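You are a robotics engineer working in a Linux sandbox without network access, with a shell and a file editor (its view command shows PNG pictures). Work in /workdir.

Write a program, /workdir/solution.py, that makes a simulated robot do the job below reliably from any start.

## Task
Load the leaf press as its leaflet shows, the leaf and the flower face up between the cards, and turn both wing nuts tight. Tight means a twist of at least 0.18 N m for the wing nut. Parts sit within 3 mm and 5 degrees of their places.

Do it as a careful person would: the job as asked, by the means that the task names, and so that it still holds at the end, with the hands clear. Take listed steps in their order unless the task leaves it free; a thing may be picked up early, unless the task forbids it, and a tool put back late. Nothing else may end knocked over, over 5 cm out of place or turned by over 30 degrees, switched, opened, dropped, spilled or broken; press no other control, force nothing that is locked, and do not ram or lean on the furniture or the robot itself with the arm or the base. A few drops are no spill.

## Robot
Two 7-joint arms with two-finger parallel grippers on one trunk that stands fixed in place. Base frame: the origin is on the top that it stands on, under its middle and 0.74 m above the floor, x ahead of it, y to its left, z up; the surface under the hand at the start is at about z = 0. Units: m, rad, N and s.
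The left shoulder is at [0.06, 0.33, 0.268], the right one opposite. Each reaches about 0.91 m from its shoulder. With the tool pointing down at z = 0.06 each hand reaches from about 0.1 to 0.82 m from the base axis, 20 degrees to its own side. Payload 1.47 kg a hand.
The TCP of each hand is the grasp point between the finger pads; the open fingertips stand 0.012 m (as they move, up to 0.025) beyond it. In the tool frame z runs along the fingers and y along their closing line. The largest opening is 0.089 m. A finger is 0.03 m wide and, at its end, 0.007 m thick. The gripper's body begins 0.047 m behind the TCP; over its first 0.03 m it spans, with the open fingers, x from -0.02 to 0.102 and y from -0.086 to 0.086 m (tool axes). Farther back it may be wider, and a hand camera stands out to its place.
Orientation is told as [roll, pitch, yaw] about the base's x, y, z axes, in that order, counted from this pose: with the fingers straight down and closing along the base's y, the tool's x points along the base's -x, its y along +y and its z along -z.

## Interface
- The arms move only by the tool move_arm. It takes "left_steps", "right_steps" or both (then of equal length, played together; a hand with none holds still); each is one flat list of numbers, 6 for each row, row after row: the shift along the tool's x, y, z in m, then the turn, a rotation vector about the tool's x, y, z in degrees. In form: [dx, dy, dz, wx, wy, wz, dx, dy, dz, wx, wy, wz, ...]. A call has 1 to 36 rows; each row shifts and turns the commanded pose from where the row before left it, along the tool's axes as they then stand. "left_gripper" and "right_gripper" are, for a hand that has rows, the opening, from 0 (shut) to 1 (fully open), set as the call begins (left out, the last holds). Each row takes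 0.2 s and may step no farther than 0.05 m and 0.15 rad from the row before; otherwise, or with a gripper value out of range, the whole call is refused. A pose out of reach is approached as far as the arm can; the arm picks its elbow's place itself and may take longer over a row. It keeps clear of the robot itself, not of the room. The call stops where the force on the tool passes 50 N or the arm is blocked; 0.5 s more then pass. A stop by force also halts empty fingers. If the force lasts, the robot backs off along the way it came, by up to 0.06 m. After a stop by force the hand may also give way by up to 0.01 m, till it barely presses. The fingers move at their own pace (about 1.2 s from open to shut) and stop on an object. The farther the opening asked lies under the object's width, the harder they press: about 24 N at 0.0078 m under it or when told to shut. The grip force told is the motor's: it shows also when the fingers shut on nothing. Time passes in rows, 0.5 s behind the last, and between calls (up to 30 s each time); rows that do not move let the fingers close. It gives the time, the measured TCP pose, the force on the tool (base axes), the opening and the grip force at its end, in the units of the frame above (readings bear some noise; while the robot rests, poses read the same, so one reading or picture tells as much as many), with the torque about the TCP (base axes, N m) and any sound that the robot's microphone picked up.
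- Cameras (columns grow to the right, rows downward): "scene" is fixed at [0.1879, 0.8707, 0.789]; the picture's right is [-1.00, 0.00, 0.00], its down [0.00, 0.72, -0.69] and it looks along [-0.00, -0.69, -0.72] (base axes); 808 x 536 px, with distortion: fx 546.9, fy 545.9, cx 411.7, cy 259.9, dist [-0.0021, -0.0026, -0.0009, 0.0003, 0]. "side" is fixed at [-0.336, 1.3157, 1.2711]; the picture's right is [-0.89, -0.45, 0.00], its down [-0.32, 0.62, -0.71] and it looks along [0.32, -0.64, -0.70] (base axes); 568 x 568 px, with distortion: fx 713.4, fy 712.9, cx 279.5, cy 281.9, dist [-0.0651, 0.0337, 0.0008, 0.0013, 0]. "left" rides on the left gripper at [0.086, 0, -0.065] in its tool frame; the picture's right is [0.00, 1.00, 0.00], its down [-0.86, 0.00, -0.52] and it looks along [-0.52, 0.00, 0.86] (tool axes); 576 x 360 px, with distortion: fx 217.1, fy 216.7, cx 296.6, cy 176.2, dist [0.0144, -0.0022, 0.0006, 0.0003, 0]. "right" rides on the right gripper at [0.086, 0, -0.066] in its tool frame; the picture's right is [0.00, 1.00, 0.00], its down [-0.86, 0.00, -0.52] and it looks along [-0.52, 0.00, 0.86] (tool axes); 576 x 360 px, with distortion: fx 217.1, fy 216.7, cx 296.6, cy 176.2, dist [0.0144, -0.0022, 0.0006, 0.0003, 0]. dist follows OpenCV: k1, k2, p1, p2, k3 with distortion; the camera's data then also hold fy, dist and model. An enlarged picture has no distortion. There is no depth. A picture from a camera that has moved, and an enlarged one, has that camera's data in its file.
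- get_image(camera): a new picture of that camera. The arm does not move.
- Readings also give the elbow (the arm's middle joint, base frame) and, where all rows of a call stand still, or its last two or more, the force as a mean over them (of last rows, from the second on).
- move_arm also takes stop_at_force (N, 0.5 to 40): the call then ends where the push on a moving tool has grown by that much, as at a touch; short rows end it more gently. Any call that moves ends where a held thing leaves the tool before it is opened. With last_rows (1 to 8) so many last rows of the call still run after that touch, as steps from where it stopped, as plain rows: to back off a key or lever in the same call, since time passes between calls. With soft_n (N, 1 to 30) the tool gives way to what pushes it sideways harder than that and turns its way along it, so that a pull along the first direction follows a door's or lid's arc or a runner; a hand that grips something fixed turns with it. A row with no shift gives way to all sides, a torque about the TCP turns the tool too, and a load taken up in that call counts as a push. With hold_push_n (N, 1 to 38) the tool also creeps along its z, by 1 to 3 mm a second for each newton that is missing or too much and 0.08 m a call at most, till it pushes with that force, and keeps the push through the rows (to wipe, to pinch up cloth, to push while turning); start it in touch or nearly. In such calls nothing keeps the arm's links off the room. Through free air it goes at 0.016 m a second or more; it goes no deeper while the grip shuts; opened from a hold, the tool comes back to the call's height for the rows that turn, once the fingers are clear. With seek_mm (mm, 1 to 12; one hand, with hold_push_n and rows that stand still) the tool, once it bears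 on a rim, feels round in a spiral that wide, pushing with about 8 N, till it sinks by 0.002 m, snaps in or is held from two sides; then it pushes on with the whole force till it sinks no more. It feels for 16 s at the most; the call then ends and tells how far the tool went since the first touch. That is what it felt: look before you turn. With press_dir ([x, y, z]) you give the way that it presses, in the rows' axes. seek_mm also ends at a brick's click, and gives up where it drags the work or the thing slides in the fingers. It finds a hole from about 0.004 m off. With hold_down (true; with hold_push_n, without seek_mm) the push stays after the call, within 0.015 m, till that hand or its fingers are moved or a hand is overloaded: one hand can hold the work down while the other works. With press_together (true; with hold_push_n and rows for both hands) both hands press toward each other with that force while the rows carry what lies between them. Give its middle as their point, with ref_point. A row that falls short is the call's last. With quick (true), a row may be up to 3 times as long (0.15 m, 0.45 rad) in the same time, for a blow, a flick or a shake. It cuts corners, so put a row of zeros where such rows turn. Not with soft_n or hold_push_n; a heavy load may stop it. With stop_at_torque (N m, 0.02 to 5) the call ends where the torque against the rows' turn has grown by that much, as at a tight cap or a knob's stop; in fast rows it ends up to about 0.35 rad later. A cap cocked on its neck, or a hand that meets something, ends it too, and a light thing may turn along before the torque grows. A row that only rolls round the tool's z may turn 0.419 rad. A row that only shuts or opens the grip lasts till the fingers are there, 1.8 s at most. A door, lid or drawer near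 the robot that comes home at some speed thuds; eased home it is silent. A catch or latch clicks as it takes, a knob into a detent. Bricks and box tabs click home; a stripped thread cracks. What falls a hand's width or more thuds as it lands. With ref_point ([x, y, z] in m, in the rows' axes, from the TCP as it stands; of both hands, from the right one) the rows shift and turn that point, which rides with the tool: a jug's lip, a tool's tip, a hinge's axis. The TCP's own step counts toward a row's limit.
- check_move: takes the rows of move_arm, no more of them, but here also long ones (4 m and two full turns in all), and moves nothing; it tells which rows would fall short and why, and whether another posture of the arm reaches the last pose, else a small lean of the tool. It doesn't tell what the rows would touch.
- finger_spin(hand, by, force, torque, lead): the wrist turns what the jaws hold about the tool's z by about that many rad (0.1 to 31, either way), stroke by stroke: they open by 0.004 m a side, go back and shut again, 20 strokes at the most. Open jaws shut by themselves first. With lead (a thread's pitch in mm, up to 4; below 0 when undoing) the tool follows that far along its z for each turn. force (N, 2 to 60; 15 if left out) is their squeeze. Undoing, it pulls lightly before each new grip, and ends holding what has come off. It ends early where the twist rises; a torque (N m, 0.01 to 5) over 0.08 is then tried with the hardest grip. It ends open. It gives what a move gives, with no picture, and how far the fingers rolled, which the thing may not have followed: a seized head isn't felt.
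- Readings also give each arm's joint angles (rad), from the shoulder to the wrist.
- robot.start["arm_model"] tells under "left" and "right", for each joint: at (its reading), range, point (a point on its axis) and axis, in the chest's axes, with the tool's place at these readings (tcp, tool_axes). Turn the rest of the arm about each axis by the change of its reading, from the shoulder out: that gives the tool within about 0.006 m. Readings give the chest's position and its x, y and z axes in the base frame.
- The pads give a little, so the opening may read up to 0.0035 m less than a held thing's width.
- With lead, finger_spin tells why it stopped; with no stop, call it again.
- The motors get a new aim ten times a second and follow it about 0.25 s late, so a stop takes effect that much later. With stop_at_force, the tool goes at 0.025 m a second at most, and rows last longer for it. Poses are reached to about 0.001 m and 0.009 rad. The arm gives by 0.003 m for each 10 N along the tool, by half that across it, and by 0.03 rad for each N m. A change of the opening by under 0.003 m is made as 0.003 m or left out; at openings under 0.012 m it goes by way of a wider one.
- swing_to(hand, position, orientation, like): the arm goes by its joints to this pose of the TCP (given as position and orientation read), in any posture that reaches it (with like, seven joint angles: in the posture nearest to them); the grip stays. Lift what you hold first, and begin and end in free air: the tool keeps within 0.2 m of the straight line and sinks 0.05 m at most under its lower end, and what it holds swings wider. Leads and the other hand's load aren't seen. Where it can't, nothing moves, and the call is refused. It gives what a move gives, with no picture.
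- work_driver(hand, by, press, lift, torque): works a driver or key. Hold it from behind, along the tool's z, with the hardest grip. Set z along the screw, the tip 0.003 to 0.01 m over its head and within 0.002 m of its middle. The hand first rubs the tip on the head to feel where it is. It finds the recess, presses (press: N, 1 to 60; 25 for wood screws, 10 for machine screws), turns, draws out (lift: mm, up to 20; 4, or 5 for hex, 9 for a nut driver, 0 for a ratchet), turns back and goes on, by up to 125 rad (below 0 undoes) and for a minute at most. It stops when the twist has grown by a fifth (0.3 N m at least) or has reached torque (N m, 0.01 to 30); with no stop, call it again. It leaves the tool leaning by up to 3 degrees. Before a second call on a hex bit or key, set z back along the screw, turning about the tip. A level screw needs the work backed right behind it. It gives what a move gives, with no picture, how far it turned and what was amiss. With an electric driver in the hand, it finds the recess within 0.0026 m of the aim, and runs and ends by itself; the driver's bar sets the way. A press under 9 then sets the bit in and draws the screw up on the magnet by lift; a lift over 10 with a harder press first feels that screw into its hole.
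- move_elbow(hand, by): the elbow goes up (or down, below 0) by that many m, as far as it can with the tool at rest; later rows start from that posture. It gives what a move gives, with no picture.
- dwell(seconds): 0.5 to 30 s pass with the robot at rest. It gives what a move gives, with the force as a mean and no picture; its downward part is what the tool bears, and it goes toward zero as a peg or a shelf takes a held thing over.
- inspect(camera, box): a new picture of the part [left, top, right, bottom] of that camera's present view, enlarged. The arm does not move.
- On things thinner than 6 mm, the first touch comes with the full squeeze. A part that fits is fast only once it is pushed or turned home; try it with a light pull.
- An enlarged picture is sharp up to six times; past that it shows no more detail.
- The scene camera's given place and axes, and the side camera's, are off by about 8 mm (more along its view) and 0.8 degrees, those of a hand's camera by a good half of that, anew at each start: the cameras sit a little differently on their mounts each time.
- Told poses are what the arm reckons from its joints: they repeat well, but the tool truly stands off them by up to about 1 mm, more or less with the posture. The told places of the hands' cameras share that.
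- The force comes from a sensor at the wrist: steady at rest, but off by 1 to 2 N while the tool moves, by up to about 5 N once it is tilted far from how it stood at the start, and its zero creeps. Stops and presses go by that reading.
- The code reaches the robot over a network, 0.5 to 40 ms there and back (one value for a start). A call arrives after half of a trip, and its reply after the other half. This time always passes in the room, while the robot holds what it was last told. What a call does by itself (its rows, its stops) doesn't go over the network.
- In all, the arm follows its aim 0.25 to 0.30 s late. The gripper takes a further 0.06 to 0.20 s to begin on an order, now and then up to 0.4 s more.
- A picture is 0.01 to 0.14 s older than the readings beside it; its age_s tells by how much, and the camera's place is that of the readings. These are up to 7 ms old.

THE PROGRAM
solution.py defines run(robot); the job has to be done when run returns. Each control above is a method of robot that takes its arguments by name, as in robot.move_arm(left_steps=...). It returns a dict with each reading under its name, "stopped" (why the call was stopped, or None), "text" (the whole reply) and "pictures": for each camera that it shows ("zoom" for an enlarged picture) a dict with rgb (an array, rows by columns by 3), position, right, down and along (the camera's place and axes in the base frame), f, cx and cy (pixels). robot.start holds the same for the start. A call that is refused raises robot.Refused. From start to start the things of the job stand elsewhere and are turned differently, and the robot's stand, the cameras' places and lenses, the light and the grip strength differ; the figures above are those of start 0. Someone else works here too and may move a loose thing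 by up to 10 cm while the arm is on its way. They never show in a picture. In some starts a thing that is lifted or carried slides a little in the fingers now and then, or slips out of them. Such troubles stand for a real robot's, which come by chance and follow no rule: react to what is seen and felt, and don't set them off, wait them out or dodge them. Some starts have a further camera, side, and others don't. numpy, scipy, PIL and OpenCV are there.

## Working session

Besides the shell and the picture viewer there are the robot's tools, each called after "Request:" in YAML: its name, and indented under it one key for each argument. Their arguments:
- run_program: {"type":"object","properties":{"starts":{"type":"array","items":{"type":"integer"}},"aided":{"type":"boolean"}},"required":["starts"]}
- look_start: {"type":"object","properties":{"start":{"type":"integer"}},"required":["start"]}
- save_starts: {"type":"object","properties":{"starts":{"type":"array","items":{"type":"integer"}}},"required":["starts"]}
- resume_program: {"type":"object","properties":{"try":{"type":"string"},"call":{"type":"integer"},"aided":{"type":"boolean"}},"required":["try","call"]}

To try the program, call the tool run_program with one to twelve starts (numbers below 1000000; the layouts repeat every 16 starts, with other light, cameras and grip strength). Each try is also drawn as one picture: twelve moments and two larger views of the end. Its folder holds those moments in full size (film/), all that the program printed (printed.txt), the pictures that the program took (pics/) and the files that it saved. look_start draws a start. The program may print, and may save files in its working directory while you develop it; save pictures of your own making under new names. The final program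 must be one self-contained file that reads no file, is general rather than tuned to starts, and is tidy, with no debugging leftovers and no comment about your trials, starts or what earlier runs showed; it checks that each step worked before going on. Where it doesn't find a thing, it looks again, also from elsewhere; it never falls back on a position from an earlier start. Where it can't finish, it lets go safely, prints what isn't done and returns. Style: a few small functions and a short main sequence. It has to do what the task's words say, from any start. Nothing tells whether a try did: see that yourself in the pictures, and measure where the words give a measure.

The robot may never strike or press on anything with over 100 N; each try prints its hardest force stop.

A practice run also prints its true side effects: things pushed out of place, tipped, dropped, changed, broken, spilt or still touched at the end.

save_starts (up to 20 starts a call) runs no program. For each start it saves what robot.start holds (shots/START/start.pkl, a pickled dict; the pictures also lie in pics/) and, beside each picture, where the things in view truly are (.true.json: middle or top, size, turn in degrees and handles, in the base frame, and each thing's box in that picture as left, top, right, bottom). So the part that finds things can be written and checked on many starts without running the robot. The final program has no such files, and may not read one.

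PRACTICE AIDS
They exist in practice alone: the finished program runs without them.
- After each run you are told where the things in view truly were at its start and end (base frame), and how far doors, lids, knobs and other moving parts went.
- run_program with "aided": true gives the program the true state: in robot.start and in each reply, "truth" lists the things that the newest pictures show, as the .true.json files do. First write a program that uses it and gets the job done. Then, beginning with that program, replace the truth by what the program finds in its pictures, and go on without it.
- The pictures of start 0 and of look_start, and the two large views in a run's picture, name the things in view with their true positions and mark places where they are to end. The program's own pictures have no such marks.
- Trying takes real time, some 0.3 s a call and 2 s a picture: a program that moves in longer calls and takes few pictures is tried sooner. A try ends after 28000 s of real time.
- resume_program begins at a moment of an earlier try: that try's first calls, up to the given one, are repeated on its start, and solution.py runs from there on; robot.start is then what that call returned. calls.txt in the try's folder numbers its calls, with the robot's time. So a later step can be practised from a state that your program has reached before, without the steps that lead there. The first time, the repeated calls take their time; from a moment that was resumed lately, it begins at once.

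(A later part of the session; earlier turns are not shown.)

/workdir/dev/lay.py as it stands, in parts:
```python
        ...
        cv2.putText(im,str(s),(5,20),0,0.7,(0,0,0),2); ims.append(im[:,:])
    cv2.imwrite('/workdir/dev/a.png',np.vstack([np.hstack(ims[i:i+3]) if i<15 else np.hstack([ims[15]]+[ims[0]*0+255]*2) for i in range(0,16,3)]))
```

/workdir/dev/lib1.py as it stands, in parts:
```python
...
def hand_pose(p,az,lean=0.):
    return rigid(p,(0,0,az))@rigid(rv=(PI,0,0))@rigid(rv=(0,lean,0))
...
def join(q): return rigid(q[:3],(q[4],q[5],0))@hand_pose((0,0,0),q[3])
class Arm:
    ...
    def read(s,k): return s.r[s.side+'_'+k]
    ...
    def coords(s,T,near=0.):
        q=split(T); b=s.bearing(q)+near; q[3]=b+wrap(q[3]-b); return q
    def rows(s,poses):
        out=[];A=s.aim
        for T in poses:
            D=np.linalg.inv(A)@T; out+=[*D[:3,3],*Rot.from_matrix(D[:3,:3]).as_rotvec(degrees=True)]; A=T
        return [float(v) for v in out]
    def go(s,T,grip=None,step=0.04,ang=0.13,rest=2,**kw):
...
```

Request:
run_program:
  starts: [24,25,26,27,28,29,30,31]
  aided: true

```text
start 24: the program ran to its end; ended at 130 s after 89 calls; force stops 0; side effects: none; picture: runs/012_start24/film.png
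truly, at the start (base frame, m): press base middle [0.202, -0.046, 0.027], turned 47.0 degrees; corrugated card middle [0.294, 0.209, 0.016], turned 1.0 degrees; leaf blotter middle [0.296, -0.36, 0.016], turned -2.0 degrees; corrugated card middle [0.292, 0.295, 0.016], turned 1.0 degrees; flower blotter middle [0.295, 0.123, 0.016], turned 1.0 degrees; corrugated card middle [0.299, -0.274, 0.016], turned -2.0 degrees; top board middle [0.448, 0.473, 0.006], turned -179.0 degrees; wing nut middle [0.337, -0.096, 0.007], turned -25.0 degrees; wing nut middle [0.423, -0.118, 0.007], turned 31.0 degrees; leaf press leaflet middle [0.567, 0.026, 0.133], turned -93.0 degrees; long slatted rest middle [0.293, 0.252, 0.007], turned -89.0 degrees; short slatted rest middle [0.297, -0.317, 0.007], turned -92.0 degrees; root brew flagon middle [0.377, -0.475, 0.068], turned -90.0 degrees
truly, at the end (base frame, m): press base middle [0.202, -0.046, 0.027], turned 47.0 degrees; corrugated card middle [0.294, 0.209, 0.016], turned 1.0 degrees; leaf blotter middle [0.296, -0.36, 0.016], turned -2.0 degrees; corrugated card middle [0.292, 0.295, 0.016], turned 1.0 degrees; flower blotter middle [0.295, 0.123, 0.016], turned 1.0 degrees; corrugated card middle [0.299, -0.274, 0.016], turned -2.0 degrees; top board middle [0.448, 0.473, 0.006], turned -179.0 degrees; wing nut middle [0.337, -0.096, 0.007], turned -25.0 degrees; wing nut middle [0.423, -0.118, 0.007], turned 31.0 degrees; mesh screen middle [0.357, 0.733, 0.06], turned 0.0 degrees; mesh screen middle [0.357, 0.697, 0.06], turned 0.0 degrees; mesh screen middle [0.357, 0.769, 0.06], turned 0.0 degrees; mesh screen middle [0.357, 0.661, 0.06], turned 0.0 degrees; red airlock middle [0.417, -0.652, 0.051], turned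 -90.0 degrees; screen stand middle [0.357, 0.715, 0.018], turned -90.0 degrees; airlock block middle [0.417, -0.69, 0.017], turned -90.0 degrees

start 25: the program ran to its end; ended at 131 s after 89 calls; force stops 0; side effects: none; picture: runs/012_start25/film.png
truly, at the start (base frame, m): press base middle [0.226, 0.147, 0.027], turned -13.0 degrees; corrugated card middle [0.252, 0.381, 0.016], turned 8.0 degrees; leaf blotter middle [0.222, -0.082, 0.016], turned 30.0 degrees; corrugated card middle [0.241, 0.466, 0.016], turned 8.0 degrees; flower blotter middle [0.263, 0.295, 0.016], turned 8.0 degrees; corrugated card middle [0.18, -0.007, 0.016], turned 30.0 degrees; top board middle [0.181, 0.546, 0.02], turned -150.0 degrees; wing nut middle [0.428, 0.167, 0.007], turned -141.0 degrees; wing nut middle [0.405, 0.07, 0.009], turned -81.0 degrees; leaf press leaflet middle [0.602, 0.13, 0.133], turned -81.0 degrees; safe roof middle [0.172, 0.945, 0.017], turned -90.0 degrees; mesh screen middle [0.357, 0.861, 0.06], turned 0.0 degrees; short slatted rest middle [0.201, -0.044, 0.007], turned -60.0 degrees; mesh screen middle [0.357, 0.897, 0.06], turned 0.0 degrees; mesh screen middle [0.357, 0.933, 0.06], turned 0.0 degrees; screen stand middle [0.357, 0.915, 0.018], turned -90.0 degrees
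truly, at the end (base frame, m): press base middle [0.226, 0.147, 0.027], turned -13.0 degrees; corrugated card middle [0.252, 0.381, 0.016], turned 8.0 degrees; leaf blotter middle [0.222, -0.082, 0.016], turned 30.0 degrees; corrugated card middle [0.241, 0.466, 0.016], turned 8.0 degrees; flower blotter middle [0.263, 0.295, 0.016], turned 8.0 degrees; corrugated card middle [0.18, -0.007, 0.016], turned 30.0 degrees; top board middle [0.181, 0.546, 0.02], turned -150.0 degrees; wing nut middle [0.428, 0.167, 0.007], turned -141.0 degrees; wing nut middle [0.405, 0.07, 0.009], turned -81.0 degrees; flower brew flagon middle [0.377, -0.705, 0.068], turned -90.0 degrees; mesh screen middle [0.357, 0.861, 0.06], turned 0.0 degrees; mesh screen middle [0.357, 0.897, 0.06], turned 0.0 degrees; mesh screen middle [0.357, 0.933, 0.06], turned 0.0 degrees; mesh screen middle [0.357, 0.969, 0.06], turned 0.0 degrees; screen stand middle [0.357, 0.915, 0.018], turned -90.0 degrees; red airlock middle [0.417, -0.452, 0.051], turned -90.0 degrees
left go [ 0.18   -0.007   0.15    0.5236] err [ 1.4  0.1 -0.8] [1.4587 5.4656 1.9859] J [-0.281, -1.223, 1.237, 2.452, 1.098, 1.508, 0.89] elb 0.3841 F [0.1, -0.1, 0.3] w 0.0889 0.0  []
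left go [ 0.18   -0.007   0.2     0.5236] err [ 1.4 -0.2 -0.3] [-0.2724  4.4638  1.9899] J [-0.288, -1.197, 1.114, 2.374, 0.991, 1.597, 0.911] elb 0.3962 F [0.0, -0.1, 0.4] w 0.0889 0.1  []

start 26: the program ran to its end; ended at 128 s after 89 calls; force stops 0; side effects: none; picture: runs/012_start26/film.png
truly, at the start (base frame, m): press base middle [0.166, -0.183, 0.027], turned 11.0 degrees; corrugated card middle [0.218, 0.062, 0.016], turned 6.0 degrees; leaf blotter middle [0.275, -0.481, 0.016], turned -11.0 degrees; corrugated card middle [0.209, 0.147, 0.016], turned 6.0 degrees; flower blotter middle [0.227, -0.024, 0.016], turned 6.0 degrees; corrugated card middle [0.291, -0.397, 0.016], turned -11.0 degrees; top board middle [0.364, 0.31, 0.006], turned -77.0 degrees; wing nut middle [0.318, -0.158, 0.007], turned -178.0 degrees; wing nut middle [0.315, -0.243, 0.007], turned -150.0 degrees; leaf press leaflet middle [0.531, -0.092, 0.133], turned -87.0 degrees; root brew flagon middle [0.327, -0.625, 0.068], turned -90.0 degrees; long slatted rest middle [0.213, 0.105, 0.007], turned -84.0 degrees; short slatted rest middle [0.283, -0.439, 0.007], turned -101.0 degrees; airlock bell middle [0.202, -0.575, 0.016], turned -90.0 degrees; yellow bung middle [0.212, -0.645, 0.014], turned -90.0 degrees; yellow airlock cap middle [0.367, -0.71, 0.006], turned -90.0 degrees
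truly, at the end (base frame, m): press base middle [0.166, -0.183, 0.027], turned 11.0 degrees; corrugated card middle [0.218, 0.062, 0.016], turned 6.0 degrees; leaf blotter middle [0.275, -0.481, 0.016], turned -11.0 degrees; corrugated card middle [0.209, 0.147, 0.016], turned 6.0 degrees; flower blotter middle [0.227, -0.024, 0.016], turned 6.0 degrees; corrugated card middle [0.291, -0.397, 0.016], turned -11.0 degrees; top board middle [0.364, 0.31, 0.006], turned -77.0 degrees; wing nut middle [0.318, -0.158, 0.007], turned -178.0 degrees; wing nut middle [0.315, -0.243, 0.007], turned -150.0 degrees; red airlock middle [0.367, -0.802, 0.051], turned -90.0 degrees; root brew flagon middle [0.327, -0.625, 0.068], turned -90.0 degrees; yellow bung middle [0.212, -0.645, 0.014], turned -90.0 degrees; yellow airlock cap middle [0.367, -0.71, 0.006], turned -90.0 degrees; mesh screen middle [0.307, 0.511, 0.06], turned 0.0 degrees; airlock block middle [0.367, -0.84, 0.017], turned -90.0 degrees; airlock bell middle [0.202, -0.575, 0.016], turned -90.0 degrees
left go [ 0.166 -0.183  0.2    0.192] err [ 5.3  0.1 -0.7] [ 3.1356 -0.4098 -0.3921] J [1.018, 0.223, 0.37, 1.864, -0.094, 1.073, 1.616] elb 0.5431 F [-0.2, 0.0, 0.1] w 0.0887 0.1  ['left hand out of reach, approached as far as the arm can: row 4 (row 4: the arm would meet the other arm; short by 0.004 m and 0.0 rad)']
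right go [ 0.229 -0.243  0.08  -0.   ] err [ 0.3  0.1 -0.2] [ 0.0016 -2.      1.5927] J [1.353, -1.536, -1.169, 3.072, -1.169, 1.562, 1.288] elb 0.299 F [-0.9, -0.4, -0.1] w 0.0887 0.0  []
right go [ 0.295 -0.243  0.08   0.   ] err [ 0.1 -0.5 -0.5] [-0.0004 -2.     -0.4073] J [1.522, -1.435, -1.29, 2.869, -1.265, 1.513, 1.26] elb 0.322 F [-1.0, -0.1, -0.1] w 0.0887 0.1  []
right go [ 0.295 -0.243  0.2    0.   ] err [ 0.  -0.3  0.1] [-0.001  -5.     -0.4073] J [1.607, -1.412, -0.869, 2.677, -0.871, 1.714, 1.251] elb 0.3481 F [-1.0, -0.1, -0.1] w 0.0887 0.0  []
right go [ 0.3   -0.243  0.2    0.   ] err [-0.1 -0.6 -0.2] [ 0.0006 -2.      0.5927] J [1.613, -1.401, -0.883, 2.663, -0.88, 1.709, 1.244] elb 0.3501 F [-1.0, -0.3, 0.0] w 0.0887 0.0  []
right go [ 0.285 -0.72   0.35  -1.   ] err [-1.5 -0.2  0.1] [-3.3698 -2.1552 -3.5926] J [1.285, -1.524, -0.674, 1.658, -1.393, 2.454, 0.911] elb 0.323 F [-0.7, -0.1, 0.1] w 0.0887 0.2  []

start 27: the program ran to its end; ended at 116 s after 83 calls; force stops 0; side effects: none; picture: runs/012_start27/film.png
truly, at the start (base frame, m): press base middle [0.196, -0.077, 0.027], turned 111.0 degrees; corrugated card middle [0.224, 0.185, 0.016], turned -9.0 degrees; leaf blotter middle [0.25, -0.355, 0.016], turned 6.0 degrees; corrugated card middle [0.238, 0.27, 0.016], turned -9.0 degrees; flower blotter middle [0.21, 0.1, 0.016], turned -9.0 degrees; corrugated card middle [0.241, -0.27, 0.016], turned 6.0 degrees; top board middle [0.234, 0.372, 0.02], turned 175.0 degrees; wing nut middle [0.334, -0.087, 0.007], turned -50.0 degrees; wing nut middle [0.319, -0.144, 0.007], turned 7.0 degrees; leaf press leaflet middle [0.556, -0.135, 0.133], turned -85.0 degrees; short slatted rest middle [0.245, -0.312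, 0.007], turned -84.0 degrees; long slatted rest middle [0.231, 0.227, 0.007], turned -99.0 degrees
truly, at the end (base frame, m): press base middle [0.196, -0.077, 0.027], turned 111.0 degrees; corrugated card middle [0.224, 0.185, 0.016], turned -9.0 degrees; leaf blotter middle [0.25, -0.355, 0.016], turned 6.0 degrees; corrugated card middle [0.238, 0.27, 0.016], turned -9.0 degrees; flower blotter middle [0.21, 0.1, 0.016], turned -9.0 degrees; corrugated card middle [0.241, -0.27, 0.016], turned 6.0 degrees; top board middle [0.234, 0.372, 0.02], turned 175.0 degrees; wing nut middle [0.334, -0.087, 0.007], turned -50.0 degrees; wing nut middle [0.319, -0.144, 0.007], turned 7.0 degrees; red airlock middle [0.367, -0.702, 0.051], turned -90.0 degrees; mesh screen middle [0.307, 0.611, 0.06], turned 0.0 degrees; airlock block middle [0.367, -0.74, 0.017], turned -90.0 degrees; root brew flagon middle [0.327, -0.525, 0.068], turned -90.0 degrees; yellow airlock cap middle [0.367, -0.61, 0.006], turned -90.0 degrees; flower brew flagon middle [0.327, -0.955, 0.068], turned -90.0 degrees; safe roof middle [0.122, 0.695, 0.017], turned -90.0 degrees

start 28: the program ran to its end; ended at 127 s after 89 calls; force stops 0; side effects: none; picture: runs/012_start28/film.png
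truly, at the start (base frame, m): press base middle [0.095, -0.178, 0.027], turned 148.0 degrees; corrugated card middle [0.3, 0.05, 0.016], turned -2.0 degrees; leaf blotter middle [0.229, -0.472, 0.016], turned -14.0 degrees; corrugated card middle [0.303, 0.136, 0.016], turned -2.0 degrees; flower blotter middle [0.296, -0.036, 0.016], turned -2.0 degrees; corrugated card middle [0.251, -0.388, 0.016], turned -14.0 degrees; top board middle [0.197, 0.27, 0.006], turned 60.0 degrees; wing nut middle [0.374, -0.173, 0.007], turned 145.0 degrees; wing nut middle [0.354, -0.297, 0.007], turned -96.0 degrees; root brew flagon middle [0.327, -0.625, 0.068], turned -90.0 degrees; leaf press leaflet middle [0.546, -0.193, 0.133], turned -85.0 degrees; short slatted rest middle [0.24, -0.43, 0.007], turned -104.0 degrees; airlock bell middle [0.202, -0.575, 0.016], turned -90.0 degrees; yellow airlock cap middle [0.367, -0.71, 0.006], turned -90.0 degrees; yellow bung middle [0.212, -0.645, 0.014], turned -90.0 degrees; red airlock middle [0.367, -0.802, 0.051], turned -90.0 degrees
truly, at the end (base frame, m): press base middle [0.095, -0.178, 0.027], turned 148.0 degrees; corrugated card middle [0.3, 0.05, 0.016], turned -2.0 degrees; leaf blotter middle [0.229, -0.472, 0.016], turned -14.0 degrees; corrugated card middle [0.303, 0.136, 0.016], turned -2.0 degrees; flower blotter middle [0.296, -0.036, 0.016], turned -2.0 degrees; corrugated card middle [0.251, -0.388, 0.016], turned -14.0 degrees; top board middle [0.197, 0.27, 0.006], turned 60.0 degrees; wing nut middle [0.374, -0.173, 0.007], turned 145.0 degrees; wing nut middle [0.354, -0.297, 0.007], turned -96.0 degrees; red airlock middle [0.367, -0.802, 0.051], turned -90.0 degrees; root brew flagon middle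 [0.327, -0.625, 0.068], turned -90.0 degrees; drying safe leaflet middle [0.571, 0.8, 0.133], turned -90.0 degrees; mesh screen middle [0.307, 0.619, 0.06], turned 0.0 degrees; mesh screen middle [0.307, 0.583, 0.06], turned 0.0 degrees; yellow airlock cap middle [0.367, -0.71, 0.006], turned -90.0 degrees; mesh screen middle [0.307, 0.547, 0.06], turned 0.0 degrees
left go [ 0.095  -0.178   0.2    -0.5585] err [123.5  -0.1   0.4] [ 2.1263 -6.0397  1.9227] J [0.705, 0.279, 0.627, 1.829, -0.188, 1.093, 0.845] elb 0.5379 F [0.1, 0.0, -0.2] w 0.0889 0.1  ['left hand out of reach, approached as far as the arm can: row 3 (row 3: the arm would meet the other arm; short by 0.02 m and 0.0 rad)']
right go [0.197  0.27   0.2    1.0472] err [29.5 -0.1 -0.7] [ 0.      0.     -3.6049] J [-1.124, -0.904, 1.936, 1.318, 0.833, 1.454, -0.169] elb 0.434 F [0.1, 0.0, -0.1] w 0.0889 0.1  ['right hand out of reach, approached as far as the arm can: row 3 (row 3: the arm would meet the other arm; short by 0.029 m and 0.0 rad)']

start 29: the program ran to its end; ended at 131 s after 89 calls; force stops 0; side effects: none; picture: runs/012_start29/film.png
truly, at the start (base frame, m): press base middle [0.191, -0.161, 0.027], turned -179.0 degrees; corrugated card middle [0.207, 0.047, 0.016], turned -18.0 degrees; leaf blotter middle [0.276, -0.369, 0.016], turned -2.0 degrees; corrugated card middle [0.234, 0.129, 0.016], turned -18.0 degrees; flower blotter middle [0.179, -0.035, 0.016], turned -18.0 degrees; corrugated card middle [0.279, -0.283, 0.016], turned -2.0 degrees; top board middle [0.335, 0.349, 0.006], turned 169.0 degrees; wing nut middle [0.403, -0.029, 0.007], turned -169.0 degrees; wing nut middle [0.333, -0.17, 0.007], turned -40.0 degrees; leaf press leaflet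 middle [0.579, -0.136, 0.133], turned -85.0 degrees; root brew flagon middle [0.377, -0.575, 0.068], turned -90.0 degrees; short slatted rest middle [0.277, -0.326, 0.007], turned -92.0 degrees; airlock bell middle [0.252, -0.525, 0.016], turned -90.0 degrees; yellow airlock cap middle [0.417, -0.66, 0.006], turned -90.0 degrees; long slatted rest middle [0.22, 0.088, 0.007], turned -108.0 degrees; red airlock middle [0.417, -0.752, 0.051], turned -90.0 degrees
truly, at the end (base frame, m): press base middle [0.191, -0.161, 0.027], turned -179.0 degrees; corrugated card middle [0.207, 0.047, 0.016], turned -18.0 degrees; leaf blotter middle [0.276, -0.369, 0.016], turned -2.0 degrees; corrugated card middle [0.234, 0.129, 0.016], turned -18.0 degrees; flower blotter middle [0.179, -0.035, 0.016], turned -18.0 degrees; corrugated card middle [0.279, -0.283, 0.016], turned -2.0 degrees; top board middle [0.335, 0.349, 0.006], turned 169.0 degrees; wing nut middle [0.403, -0.029, 0.007], turned -169.0 degrees; wing nut middle [0.333, -0.17, 0.007], turned -40.0 degrees; red airlock middle [0.417, -0.752, 0.051], turned -90.0 degrees; mesh screen middle [0.357, 0.561, 0.06], turned 0.0 degrees; root brew flagon middle [0.377, -0.575, 0.068], turned -90.0 degrees; yellow bung middle [0.262, -0.595, 0.014], turned -90.0 degrees; screen stand middle [0.357, 0.615, 0.018], turned -90.0 degrees; airlock block middle [0.417, -0.79, 0.017], turned -90.0 degrees; safe roof middle [0.172, 0.645, 0.017], turned -90.0 degrees

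start 30: the program ran to its end; ended at 126 s after 89 calls; force stops 0; side effects: none; picture: runs/012_start30/film.png
truly, at the start (base frame, m): press base middle [0.272, 0.047, 0.027], turned -92.0 degrees; corrugated card middle [0.339, 0.314, 0.016], turned 0.0 degrees; leaf blotter middle [0.221, -0.212, 0.016], turned -11.0 degrees; corrugated card middle [0.34, 0.4, 0.016], turned 0.0 degrees; flower blotter middle [0.339, 0.228, 0.016], turned 0.0 degrees; corrugated card middle [0.237, -0.127, 0.016], turned -11.0 degrees; top board middle [0.403, 0.533, 0.019], turned -125.0 degrees; wing nut middle [0.355, 0.117, 0.007], turned -133.0 degrees; wing nut middle [0.383, 0.0, 0.007], turned 137.0 degrees; long slatted rest middle [0.339, 0.357, 0.007], turned -90.0 degrees; leaf press leaflet middle [0.587, 0.146, 0.133], turned -80.0 degrees; short slatted rest middle [0.229, -0.17, 0.007], turned -101.0 degrees; root brew flagon middle [0.377, -0.375, 0.068], turned -90.0 degrees
truly, at the end (base frame, m): press base middle [0.272, 0.047, 0.027], turned -92.0 degrees; corrugated card middle [0.339, 0.314, 0.016], turned 0.0 degrees; leaf blotter middle [0.221, -0.212, 0.016], turned -11.0 degrees; corrugated card middle [0.34, 0.4, 0.016], turned 0.0 degrees; flower blotter middle [0.339, 0.228, 0.016], turned 0.0 degrees; corrugated card middle [0.237, -0.127, 0.016], turned -11.0 degrees; top board middle [0.403, 0.533, 0.019], turned -125.0 degrees; wing nut middle [0.355, 0.117, 0.007], turned -133.0 degrees; wing nut middle [0.383, 0.0, 0.007], turned 137.0 degrees; mesh screen middle [0.357, 0.761, 0.06], turned 0.0 degrees; mesh screen middle [0.357, 0.797, 0.06], turned 0.0 degrees; mesh screen middle [0.357, 0.833,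 0.06], turned 0.0 degrees; flower brew flagon middle [0.377, -0.805, 0.068], turned -90.0 degrees; mesh screen middle [0.357, 0.869, 0.06], turned 0.0 degrees; screen stand middle [0.357, 0.815, 0.018], turned -90.0 degrees; red airlock middle [0.417, -0.552, 0.051], turned -90.0 degrees

start 31: the program ran to its end; ended at 126 s after 89 calls; force stops 0; side effects: none; picture: runs/012_start31/film.png
truly, at the start (base frame, m): press base middle [0.182, 0.016, 0.027], turned -173.0 degrees; corrugated card middle [0.336, 0.304, 0.016], turned -3.0 degrees; leaf blotter middle [0.233, -0.215, 0.016], turned -6.0 degrees; corrugated card middle [0.34, 0.39, 0.016], turned -3.0 degrees; flower blotter middle [0.333, 0.218, 0.016], turned -3.0 degrees; corrugated card middle [0.241, -0.13, 0.016], turned -6.0 degrees; top board middle [0.319, 0.539, 0.014], turned 144.0 degrees; wing nut middle [0.409, 0.12, 0.009], turned -129.0 degrees; wing nut middle [0.276, 0.13, 0.007], turned -77.0 degrees; leaf press leaflet middle [0.612, 0.117, 0.133], turned -93.0 degrees; long slatted rest middle [0.338, 0.347, 0.007], turned -93.0 degrees; short slatted rest middle [0.237, -0.172, 0.007], turned -96.0 degrees; mesh screen middle [0.357, 0.761, 0.06], turned 0.0 degrees; mesh screen middle [0.357, 0.797, 0.06], turned 0.0 degrees
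truly, at the end (base frame, m): press base middle [0.182, 0.016, 0.027], turned -173.0 degrees; corrugated card middle [0.336, 0.304, 0.016], turned -3.0 degrees; leaf blotter middle [0.233, -0.215, 0.016], turned -6.0 degrees; corrugated card middle [0.34, 0.39, 0.016], turned -3.0 degrees; flower blotter middle [0.333, 0.218, 0.016], turned -3.0 degrees; corrugated card middle [0.241, -0.13, 0.016], turned -6.0 degrees; top board middle [0.319, 0.539, 0.014], turned 144.0 degrees; wing nut middle [0.409, 0.12, 0.009], turned -129.0 degrees; wing nut middle [0.276, 0.13, 0.007], turned -77.0 degrees; mesh screen middle [0.357, 0.761, 0.06], turned 0.0 degrees; mesh screen middle [0.357, 0.797, 0.06], turned 0.0 degrees; mesh screen middle [0.357, 0.833, 0.06], turned 0.0 degrees; flower brew flagon middle [0.377, -0.805, 0.068], turned -90.0 degrees; mesh screen middle [0.357, 0.869, 0.06], turned 0.0 degrees; screen stand middle [0.357, 0.815, 0.018], turned -90.0 degrees; red airlock middle [0.417, -0.552, 0.051], turned -90.0 degrees
```

```bash
cd /workdir; cat runs/011*/printed.txt | cut -c1-250 | head -20; cat > dev/dat.py <<'E'
import pickle,glob,numpy as np,cv2
def load(s):
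    return pickle.load(open(sorted(glob.glob(f'/workdir/runs/*_start{s}/data.pkl'))[-1],'rb'))
def grid(ims,cols,W=None,out='/workdir/dev/a.png',labels=None):
    if W: ims=[cv2.resize(i,(W,int(W*ims[0].shape[0]/ims[0].shape[1])),interpolation=cv2.INTER_AREA) for i in ims]
    ims=[np.ascontiguousarray(i if i.ndim==3 else np.dstack([i]*3)).clip(0,255).astype(np.uint8) for i in ims]
    if labels is not None:
        for i,l in zip(ims,labels): cv2.putText(i,str(l),(3,14),0,0.45,(255,255,0),1)
    while len(ims)%cols: ims.append(ims[0]*0)
    cv2.imwrite(out,np.vstack([np.hstack(ims[i:i+cols]) for i in range(0,len(ims),cols)])[...,::-1])
E
cd dev; python -c "
from dat import *
grid([load(s)['base'][0]['rgb'] for s in range(16,32)],4,384,labels=range(16,32))"
```

```text
(no output)
```

View /workdir/dev/a.png

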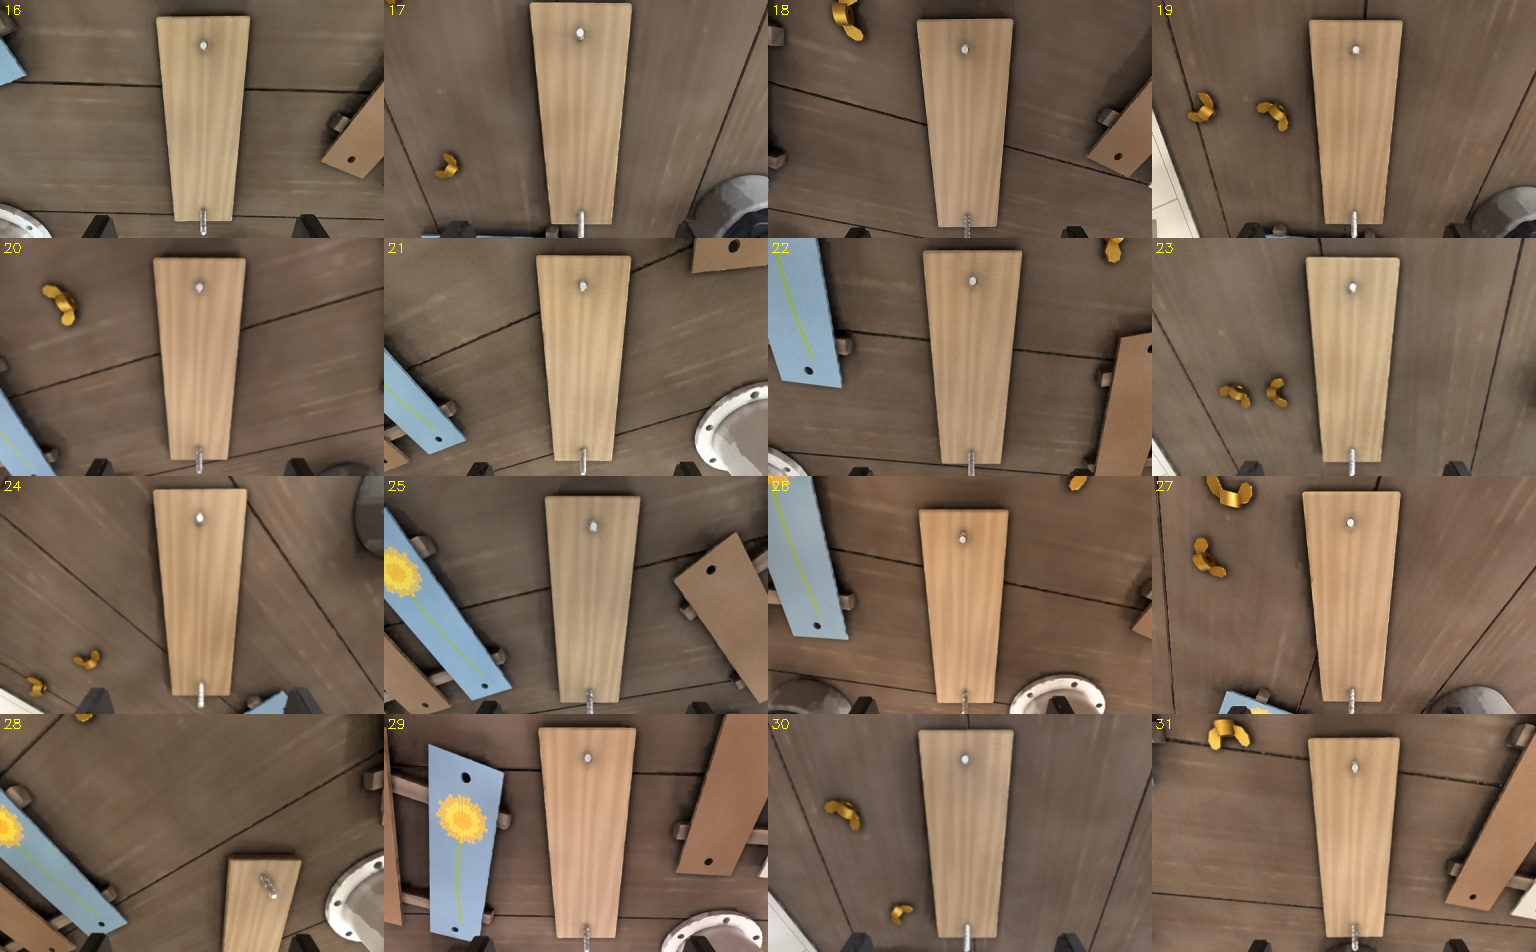

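```bash
cd /workdir; cat dev/lib1.py > solution.py; cat >> solution.py <<'E'
import re
def run(robot):
    L,R=Arm(robot,'left'),Arm(robot,'right')
    for a in (L,R):
        T=a.aim.copy(); T[2,3]=0.35; a.go(T); a.go(hand_pose([0.285,a.sign*0.72,0.35],a.sign*1.0))
    def scan(a,foot,b,z,az):
        u=np.array([np.cos(b),np.sin(b)]); rs=np.arange(0.25,0.10,-0.0075)
        q0=a.coords(a.aim,a.sign*a.read('joint angles')[6]); q1=a.coords(hand_pose([*(foot+0.27*u),z],az))
        P=[join(q0+(q1-q0)*(i+1)/4) for i in range(4)]+[hand_pose([*(foot+r*u),z],az) for r in rs]
        t=robot.check_move(**{a.side+'_steps':a.rows(P)})['text']
        m=re.search(r'row (\d+)',t)
        if not m: return 'ok'
        i=int(m.group(1))-5
        why=re.search(r'row \d+: ([^;]*)',t)
        return ('%.0f'%(rs[i]*1e3+7.5) if i>=0 else 'pre')+(why.group(1)[-9:].replace(' ','_') if why else '?')
    L.go(hand_pose([0.33,0.1,0.2],0))
    for z in (0.03,0.08,0.15):
        for b in (0,-0.8):
            print('own',z,b,[scan(L,L.foot,b,z,b+d) for d in (0,1.57,-1.57,2.6)])
    for park in ([0.285,-0.72,0.35,-1.0],[0.1,-0.95,0.35,-1.5],[0.5,-0.75,0.42,-0.8]):
        R.go(hand_pose(park[:3],park[3])); print(park,R.read('joint angles'),R.read('elbow'))
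        for z in (0.03,0.08,0.15):
            for b in (0.3,1.1):
                print('other',z,b,[scan(L,R.foot,b,z,b+d) for d in (0,1.57,-1.57)])
E
```

```text
(no output)
```

Request:
run_program:
  starts: [12]

```text
start 12: the program ran to its end; ended at 28 s after 86 calls; force stops 0; side effects: none; picture: runs/013_start12/film.png
truly, at the start (base frame, m): press base middle [0.095, -0.178, 0.027], turned 148.0 degrees; corrugated card middle [0.3, 0.05, 0.016], turned -2.0 degrees; leaf blotter middle [0.229, -0.472, 0.016], turned -14.0 degrees; corrugated card middle [0.303, 0.136, 0.016], turned -2.0 degrees; flower blotter middle [0.296, -0.036, 0.016], turned -2.0 degrees; corrugated card middle [0.251, -0.389, 0.016], turned -14.0 degrees; top board middle [0.197, 0.27, 0.006], turned 60.0 degrees; wing nut middle [0.374, -0.173, 0.007], turned 145.0 degrees; wing nut middle [0.354, -0.297, 0.007], turned -96.0 degrees; root brew flagon middle [0.327, -0.625, 0.068], turned -90.0 degrees; leaf press leaflet middle [0.546, -0.193, 0.133], turned -85.0 degrees; short slatted rest middle [0.24, -0.43, 0.007], turned -104.0 degrees; yellow bung middle [0.212, -0.645, 0.014], turned -90.0 degrees; yellow airlock cap middle [0.367, -0.71, 0.006], turned -90.0 degrees; red airlock middle [0.367, -0.802, 0.051], turned -90.0 degrees; long slatted rest middle [0.302, 0.093, 0.007], turned -92.0 degrees
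truly, at the end (base frame, m): press base middle [0.095, -0.178, 0.027], turned 148.0 degrees; corrugated card middle [0.3, 0.05, 0.016], turned -2.0 degrees; leaf blotter middle [0.229, -0.472, 0.016], turned -14.0 degrees; corrugated card middle [0.303, 0.136, 0.016], turned -2.0 degrees; flower blotter middle [0.296, -0.036, 0.016], turned -2.0 degrees; corrugated card middle [0.251, -0.389, 0.016], turned -14.0 degrees; top board middle [0.197, 0.27, 0.006], turned 60.0 degrees; wing nut middle [0.374, -0.173, 0.007], turned 145.0 degrees; wing nut middle [0.354, -0.297, 0.007], turned -96.0 degrees; long slatted rest middle [0.302, 0.093, 0.007], turned -92.0 degrees; airlock leaflet middle [0.57, -0.84, 0.133], turned -90.0 degrees; red airlock middle [0.367, -0.802, 0.051], turned -90.0 degrees; leaf press leaflet middle [0.546, -0.193, 0.133], turned -85.0 degrees; root brew flagon middle [0.327, -0.625, 0.068], turned -90.0 degrees; airlock block middle [0.367, -0.84, 0.017], turned -90.0 degrees; yellow airlock cap middle [0.367, -0.71, 0.006], turned -90.0 degrees
own 0.03 0 ["182ot's_body", "182ot's_body", "182ot's_body", '197shoulder)']
own 0.03 -0.8 ["182ot's_body", "190ot's_body", "182ot's_body", '197shoulder)']
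own 0.08 0 ['152shoulder)', "160ot's_body", "160ot's_body", '182shoulder)']
own 0.08 -0.8 ['152shoulder)', '152shoulder)', '152shoulder)', '182shoulder)']
own 0.15 0 ["130ot's_body", "152ot's_body", "152ot's_body", "145ot's_body"]
own 0.15 -0.8 ["122ot's_body", "152ot's_body", "152ot's_body", "145ot's_body"]
[0.285, -0.72, 0.35, -1.0] [-0.901, -0.094, -0.14, 1.794, -0.012, 1.442, -0.035] [0.069, -0.3529, 0.565]
other 0.03 0.3 ['167other_arm', '182other_arm', '167other_arm']
other 0.03 1.1 ['160other_arm', '160other_arm', '160other_arm']
other 0.08 0.3 ['175other_arm', '190other_arm', '175other_arm']
other 0.08 1.1 ['167other_arm', '167other_arm', '167other_arm']
other 0.15 0.3 ['190other_arm', '182other_arm', '182other_arm']
other 0.15 1.1 ['182other_arm', '175other_arm', '182other_arm']
[0.1, -0.95, 0.35, -1.5] [-1.358, 0.654, -0.321, 0.785, 0.199, 1.723, -0.087] [0.0899, -0.547, 0.4699]
other 0.03 0.3 ['175other_arm', '182other_arm', '175other_arm']
other 0.03 1.1 ['122other_arm', "160ot's_body", "160ot's_body"]
other 0.08 0.3 ['175other_arm', '182other_arm', '190other_arm']
other 0.08 1.1 ['122other_arm', "152ot's_body", "152ot's_body"]
other 0.15 0.3 ['197other_arm', '197other_arm', '197other_arm']
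other 0.15 1.1 ['145other_arm', '152other_arm', '152other_arm']
right go [ 0.5  -0.75  0.42 -0.8 ] err [-38.7 -18.3  -7.5] [ -4.3044  -1.2161 -63.5965] J [-0.806, 0.738, -0.086, 0.417, 0.061, 1.984, 0.019] elb 0.4499 F [0.1, 0.1, -0.1] w 0.0888 0.0  ['right hand out of reach, approached as far as the arm can: row 11 (row 11: the arm is stretched; short by 0.005 m and 0.0 rad)']
[0.5, -0.75, 0.42, -0.8] [-0.806, 0.738, -0.086, 0.417, 0.061, 1.984, 0.019] [0.2201, -0.503, 0.4499]
other 0.03 0.3 ['182other_arm', '190other_arm', '182other_arm']
other 0.03 1.1 ['167other_arm', '167other_arm', '167other_arm']
other 0.08 0.3 ['182other_arm', '190other_arm', '182other_arm']
other 0.08 1.1 ['167other_arm', '167other_arm', '182other_arm']
other 0.15 0.3 ['190other_arm', '190other_arm', '197other_arm']
other 0.15 1.1 ['190other_arm', '190other_arm', '190other_arm']
```

```bash
cd /workdir/dev; python -c "
from dat import *
D=[load(s) for s in range(16,32)]
grid([d['base'][1]['rgb'][60:300,168:408] for d in D],8,180,labels=range(16,32))
grid([p['rgb'] for d in D for p in d['nut']][:64],8,230,out='b.png')
"
```

```text
(no output)
```

View /workdir/dev/a.png

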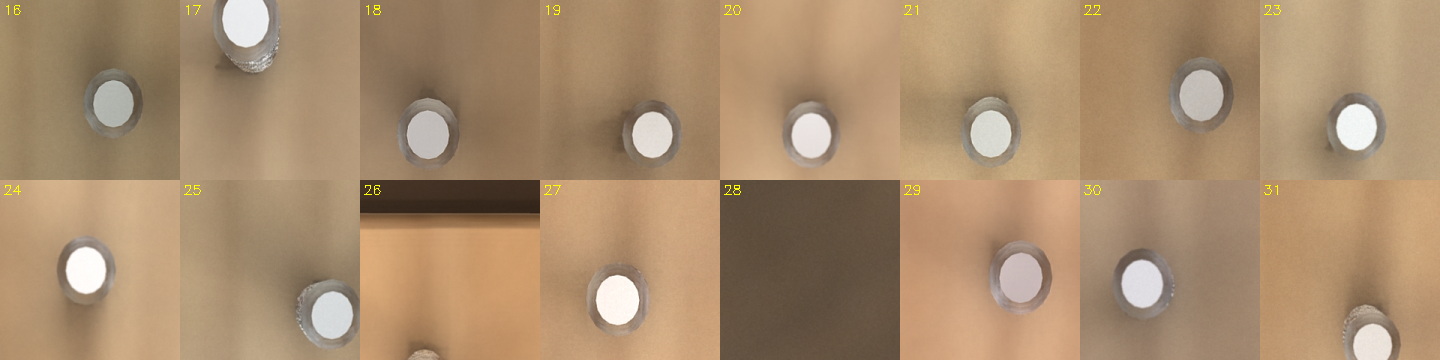

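View /workdir/dev/b.png

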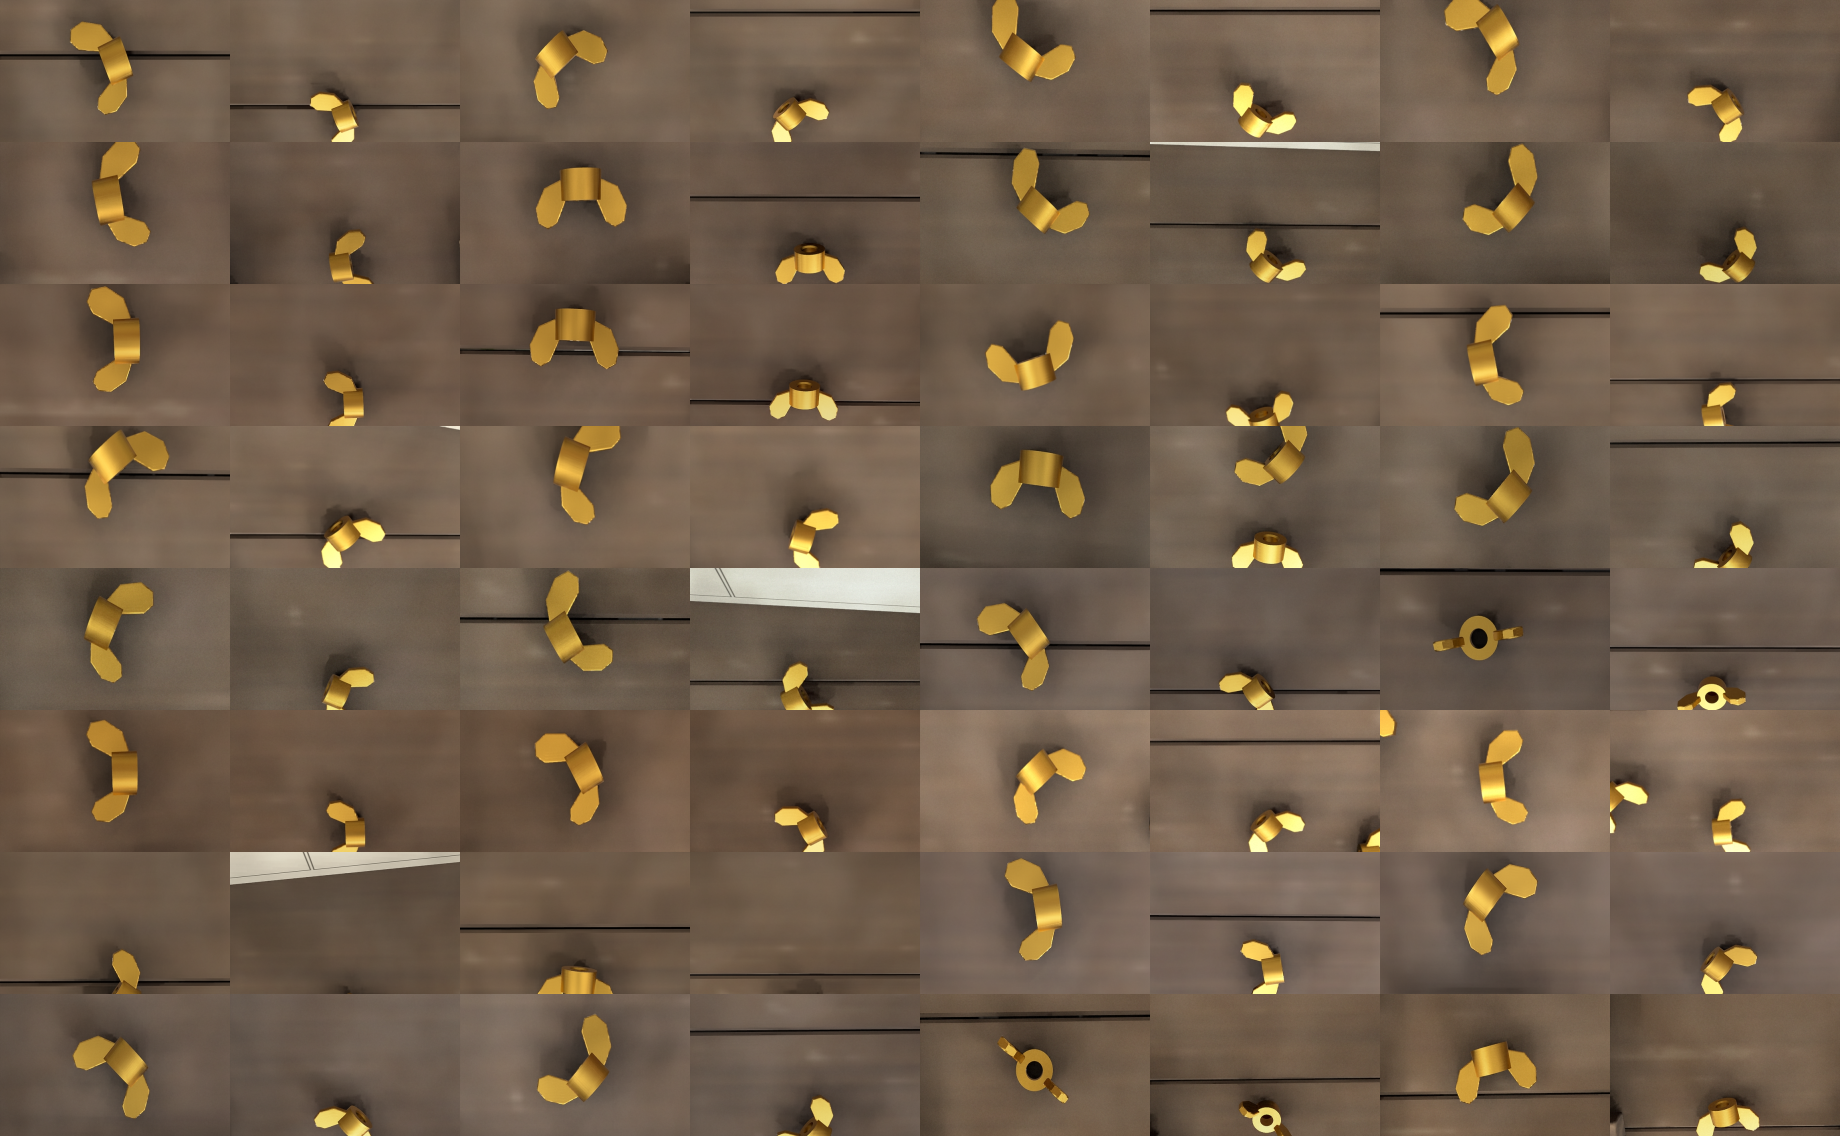

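```bash
cd /workdir/dev; cat > vis.py <<'E'
import numpy as np, cv2
from scipy.spatial.transform import Rotation as Rot
from scipy.optimize import least_squares
PI=np.pi
np.set_printoptions(precision=4,suppress=True,linewidth=170)
def rigid(p=(0,0,0),rv=(0,0,0)):
    T=np.eye(4); T[:3,:3]=Rot.from_rotvec(rv).as_matrix(); T[:3,3]=p; return T
def moved(T,pts): return np.asarray(pts)@T[:3,:3].T+T[:3,3]
class View:
    def __init__(s,p,mount=None):
        s.rgb=p['rgb'].astype(np.float32); s.f=p['f']; s.c=np.array([p['cx'],p['cy']])
        s.told=np.eye(4); s.told[:3]=np.c_[p['right'],p['down'],p['along'],p['position']]
        s.cam=s.told if mount is None else s.told@mount
        s.p=p
    def pixels(s,pts):
        q=moved(np.linalg.inv(s.cam),pts); return s.f*q[...,:2]/np.maximum(q[...,2:],1e-3)+s.c
    def colours(s,pts):
        uv=s.pixels(pts).astype(np.float32)
        return cv2.remap(s.rgb,uv,None,cv2.INTER_LINEAR,borderValue=(np.nan,)*3)
def plane(T,xs,ys):
    X,Y=np.meshgrid(xs,ys,indexing='ij'); return moved(T,np.dstack([X,Y,0*X]))
E
python -c "
from dat import *
from vis import *
ims=[]
for s in (16,27,28,30):
    d=load(s)
    for i in (0,1,2,5,4,3):
        v=View(d['survey'][i]); y=v.cam[1,3]
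        ims.append(np.nan_to_num(v.colours(plane(rigid((0,0,0.017)),np.arange(0.6,-0.05,-0.002),np.arange(y+0.3,y-0.3,-0.002)))))
grid(ims,6)
"
```

```text
Traceback (most recent call last):
  File "<string>", line 10, in <module>
    grid(ims,6)
    ~~~~^^^^^^^
  File "/workdir/dev/dat.py", line 10, in grid
    cv2.imwrite(out,np.vstack([np.hstack(ims[i:i+cols]) for i in range(0,len(ims),cols)])[...,::-1])
                    ~~~~~~~~~^^^^^^^^^^^^^^^^^^^^^^^^^^^^^^^^^^^^^^^^^^^^^^^^^^^^^^^^^^^^
ValueError: all the input array dimensions except for the concatenation axis must match exactly, but along dimension 1, the array at index 0 has size 1804 and the array at index 1 has size 1802
```

View /workdir/dev/a.png

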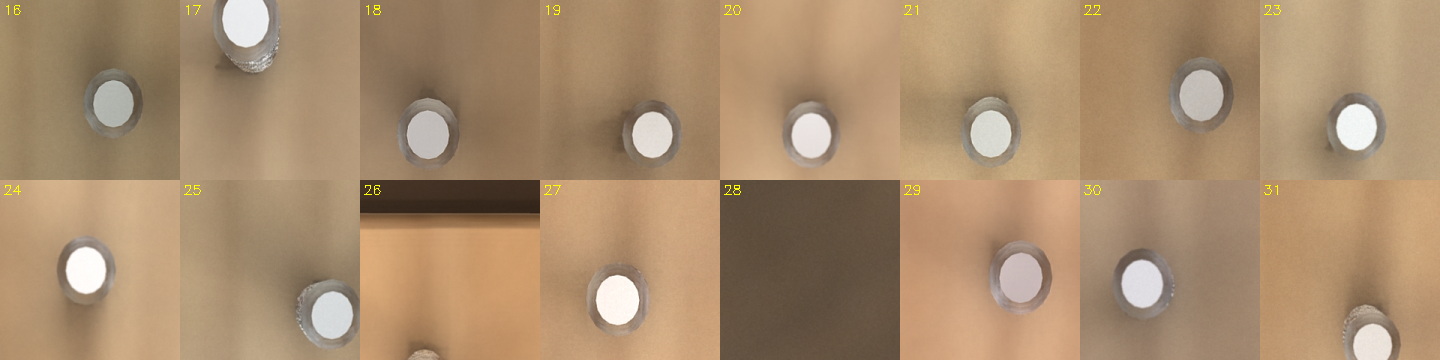

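```bash
cd /workdir/dev; python -c "
from dat import *
from vis import *
ims=[]
for s in (16,27,28):
    d=load(s)
    for i in (0,1,2,5,4,3):
        v=View(d['survey'][i]); y=v.cam[1,3]
        ims.append(np.nan_to_num(v.colours(plane(rigid((0,y,0.017)),np.linspace(0.6,-0.05,326),np.linspace(0.3,-0.3,301)))))
grid(ims,6)
"
```

```text
(no output)
```

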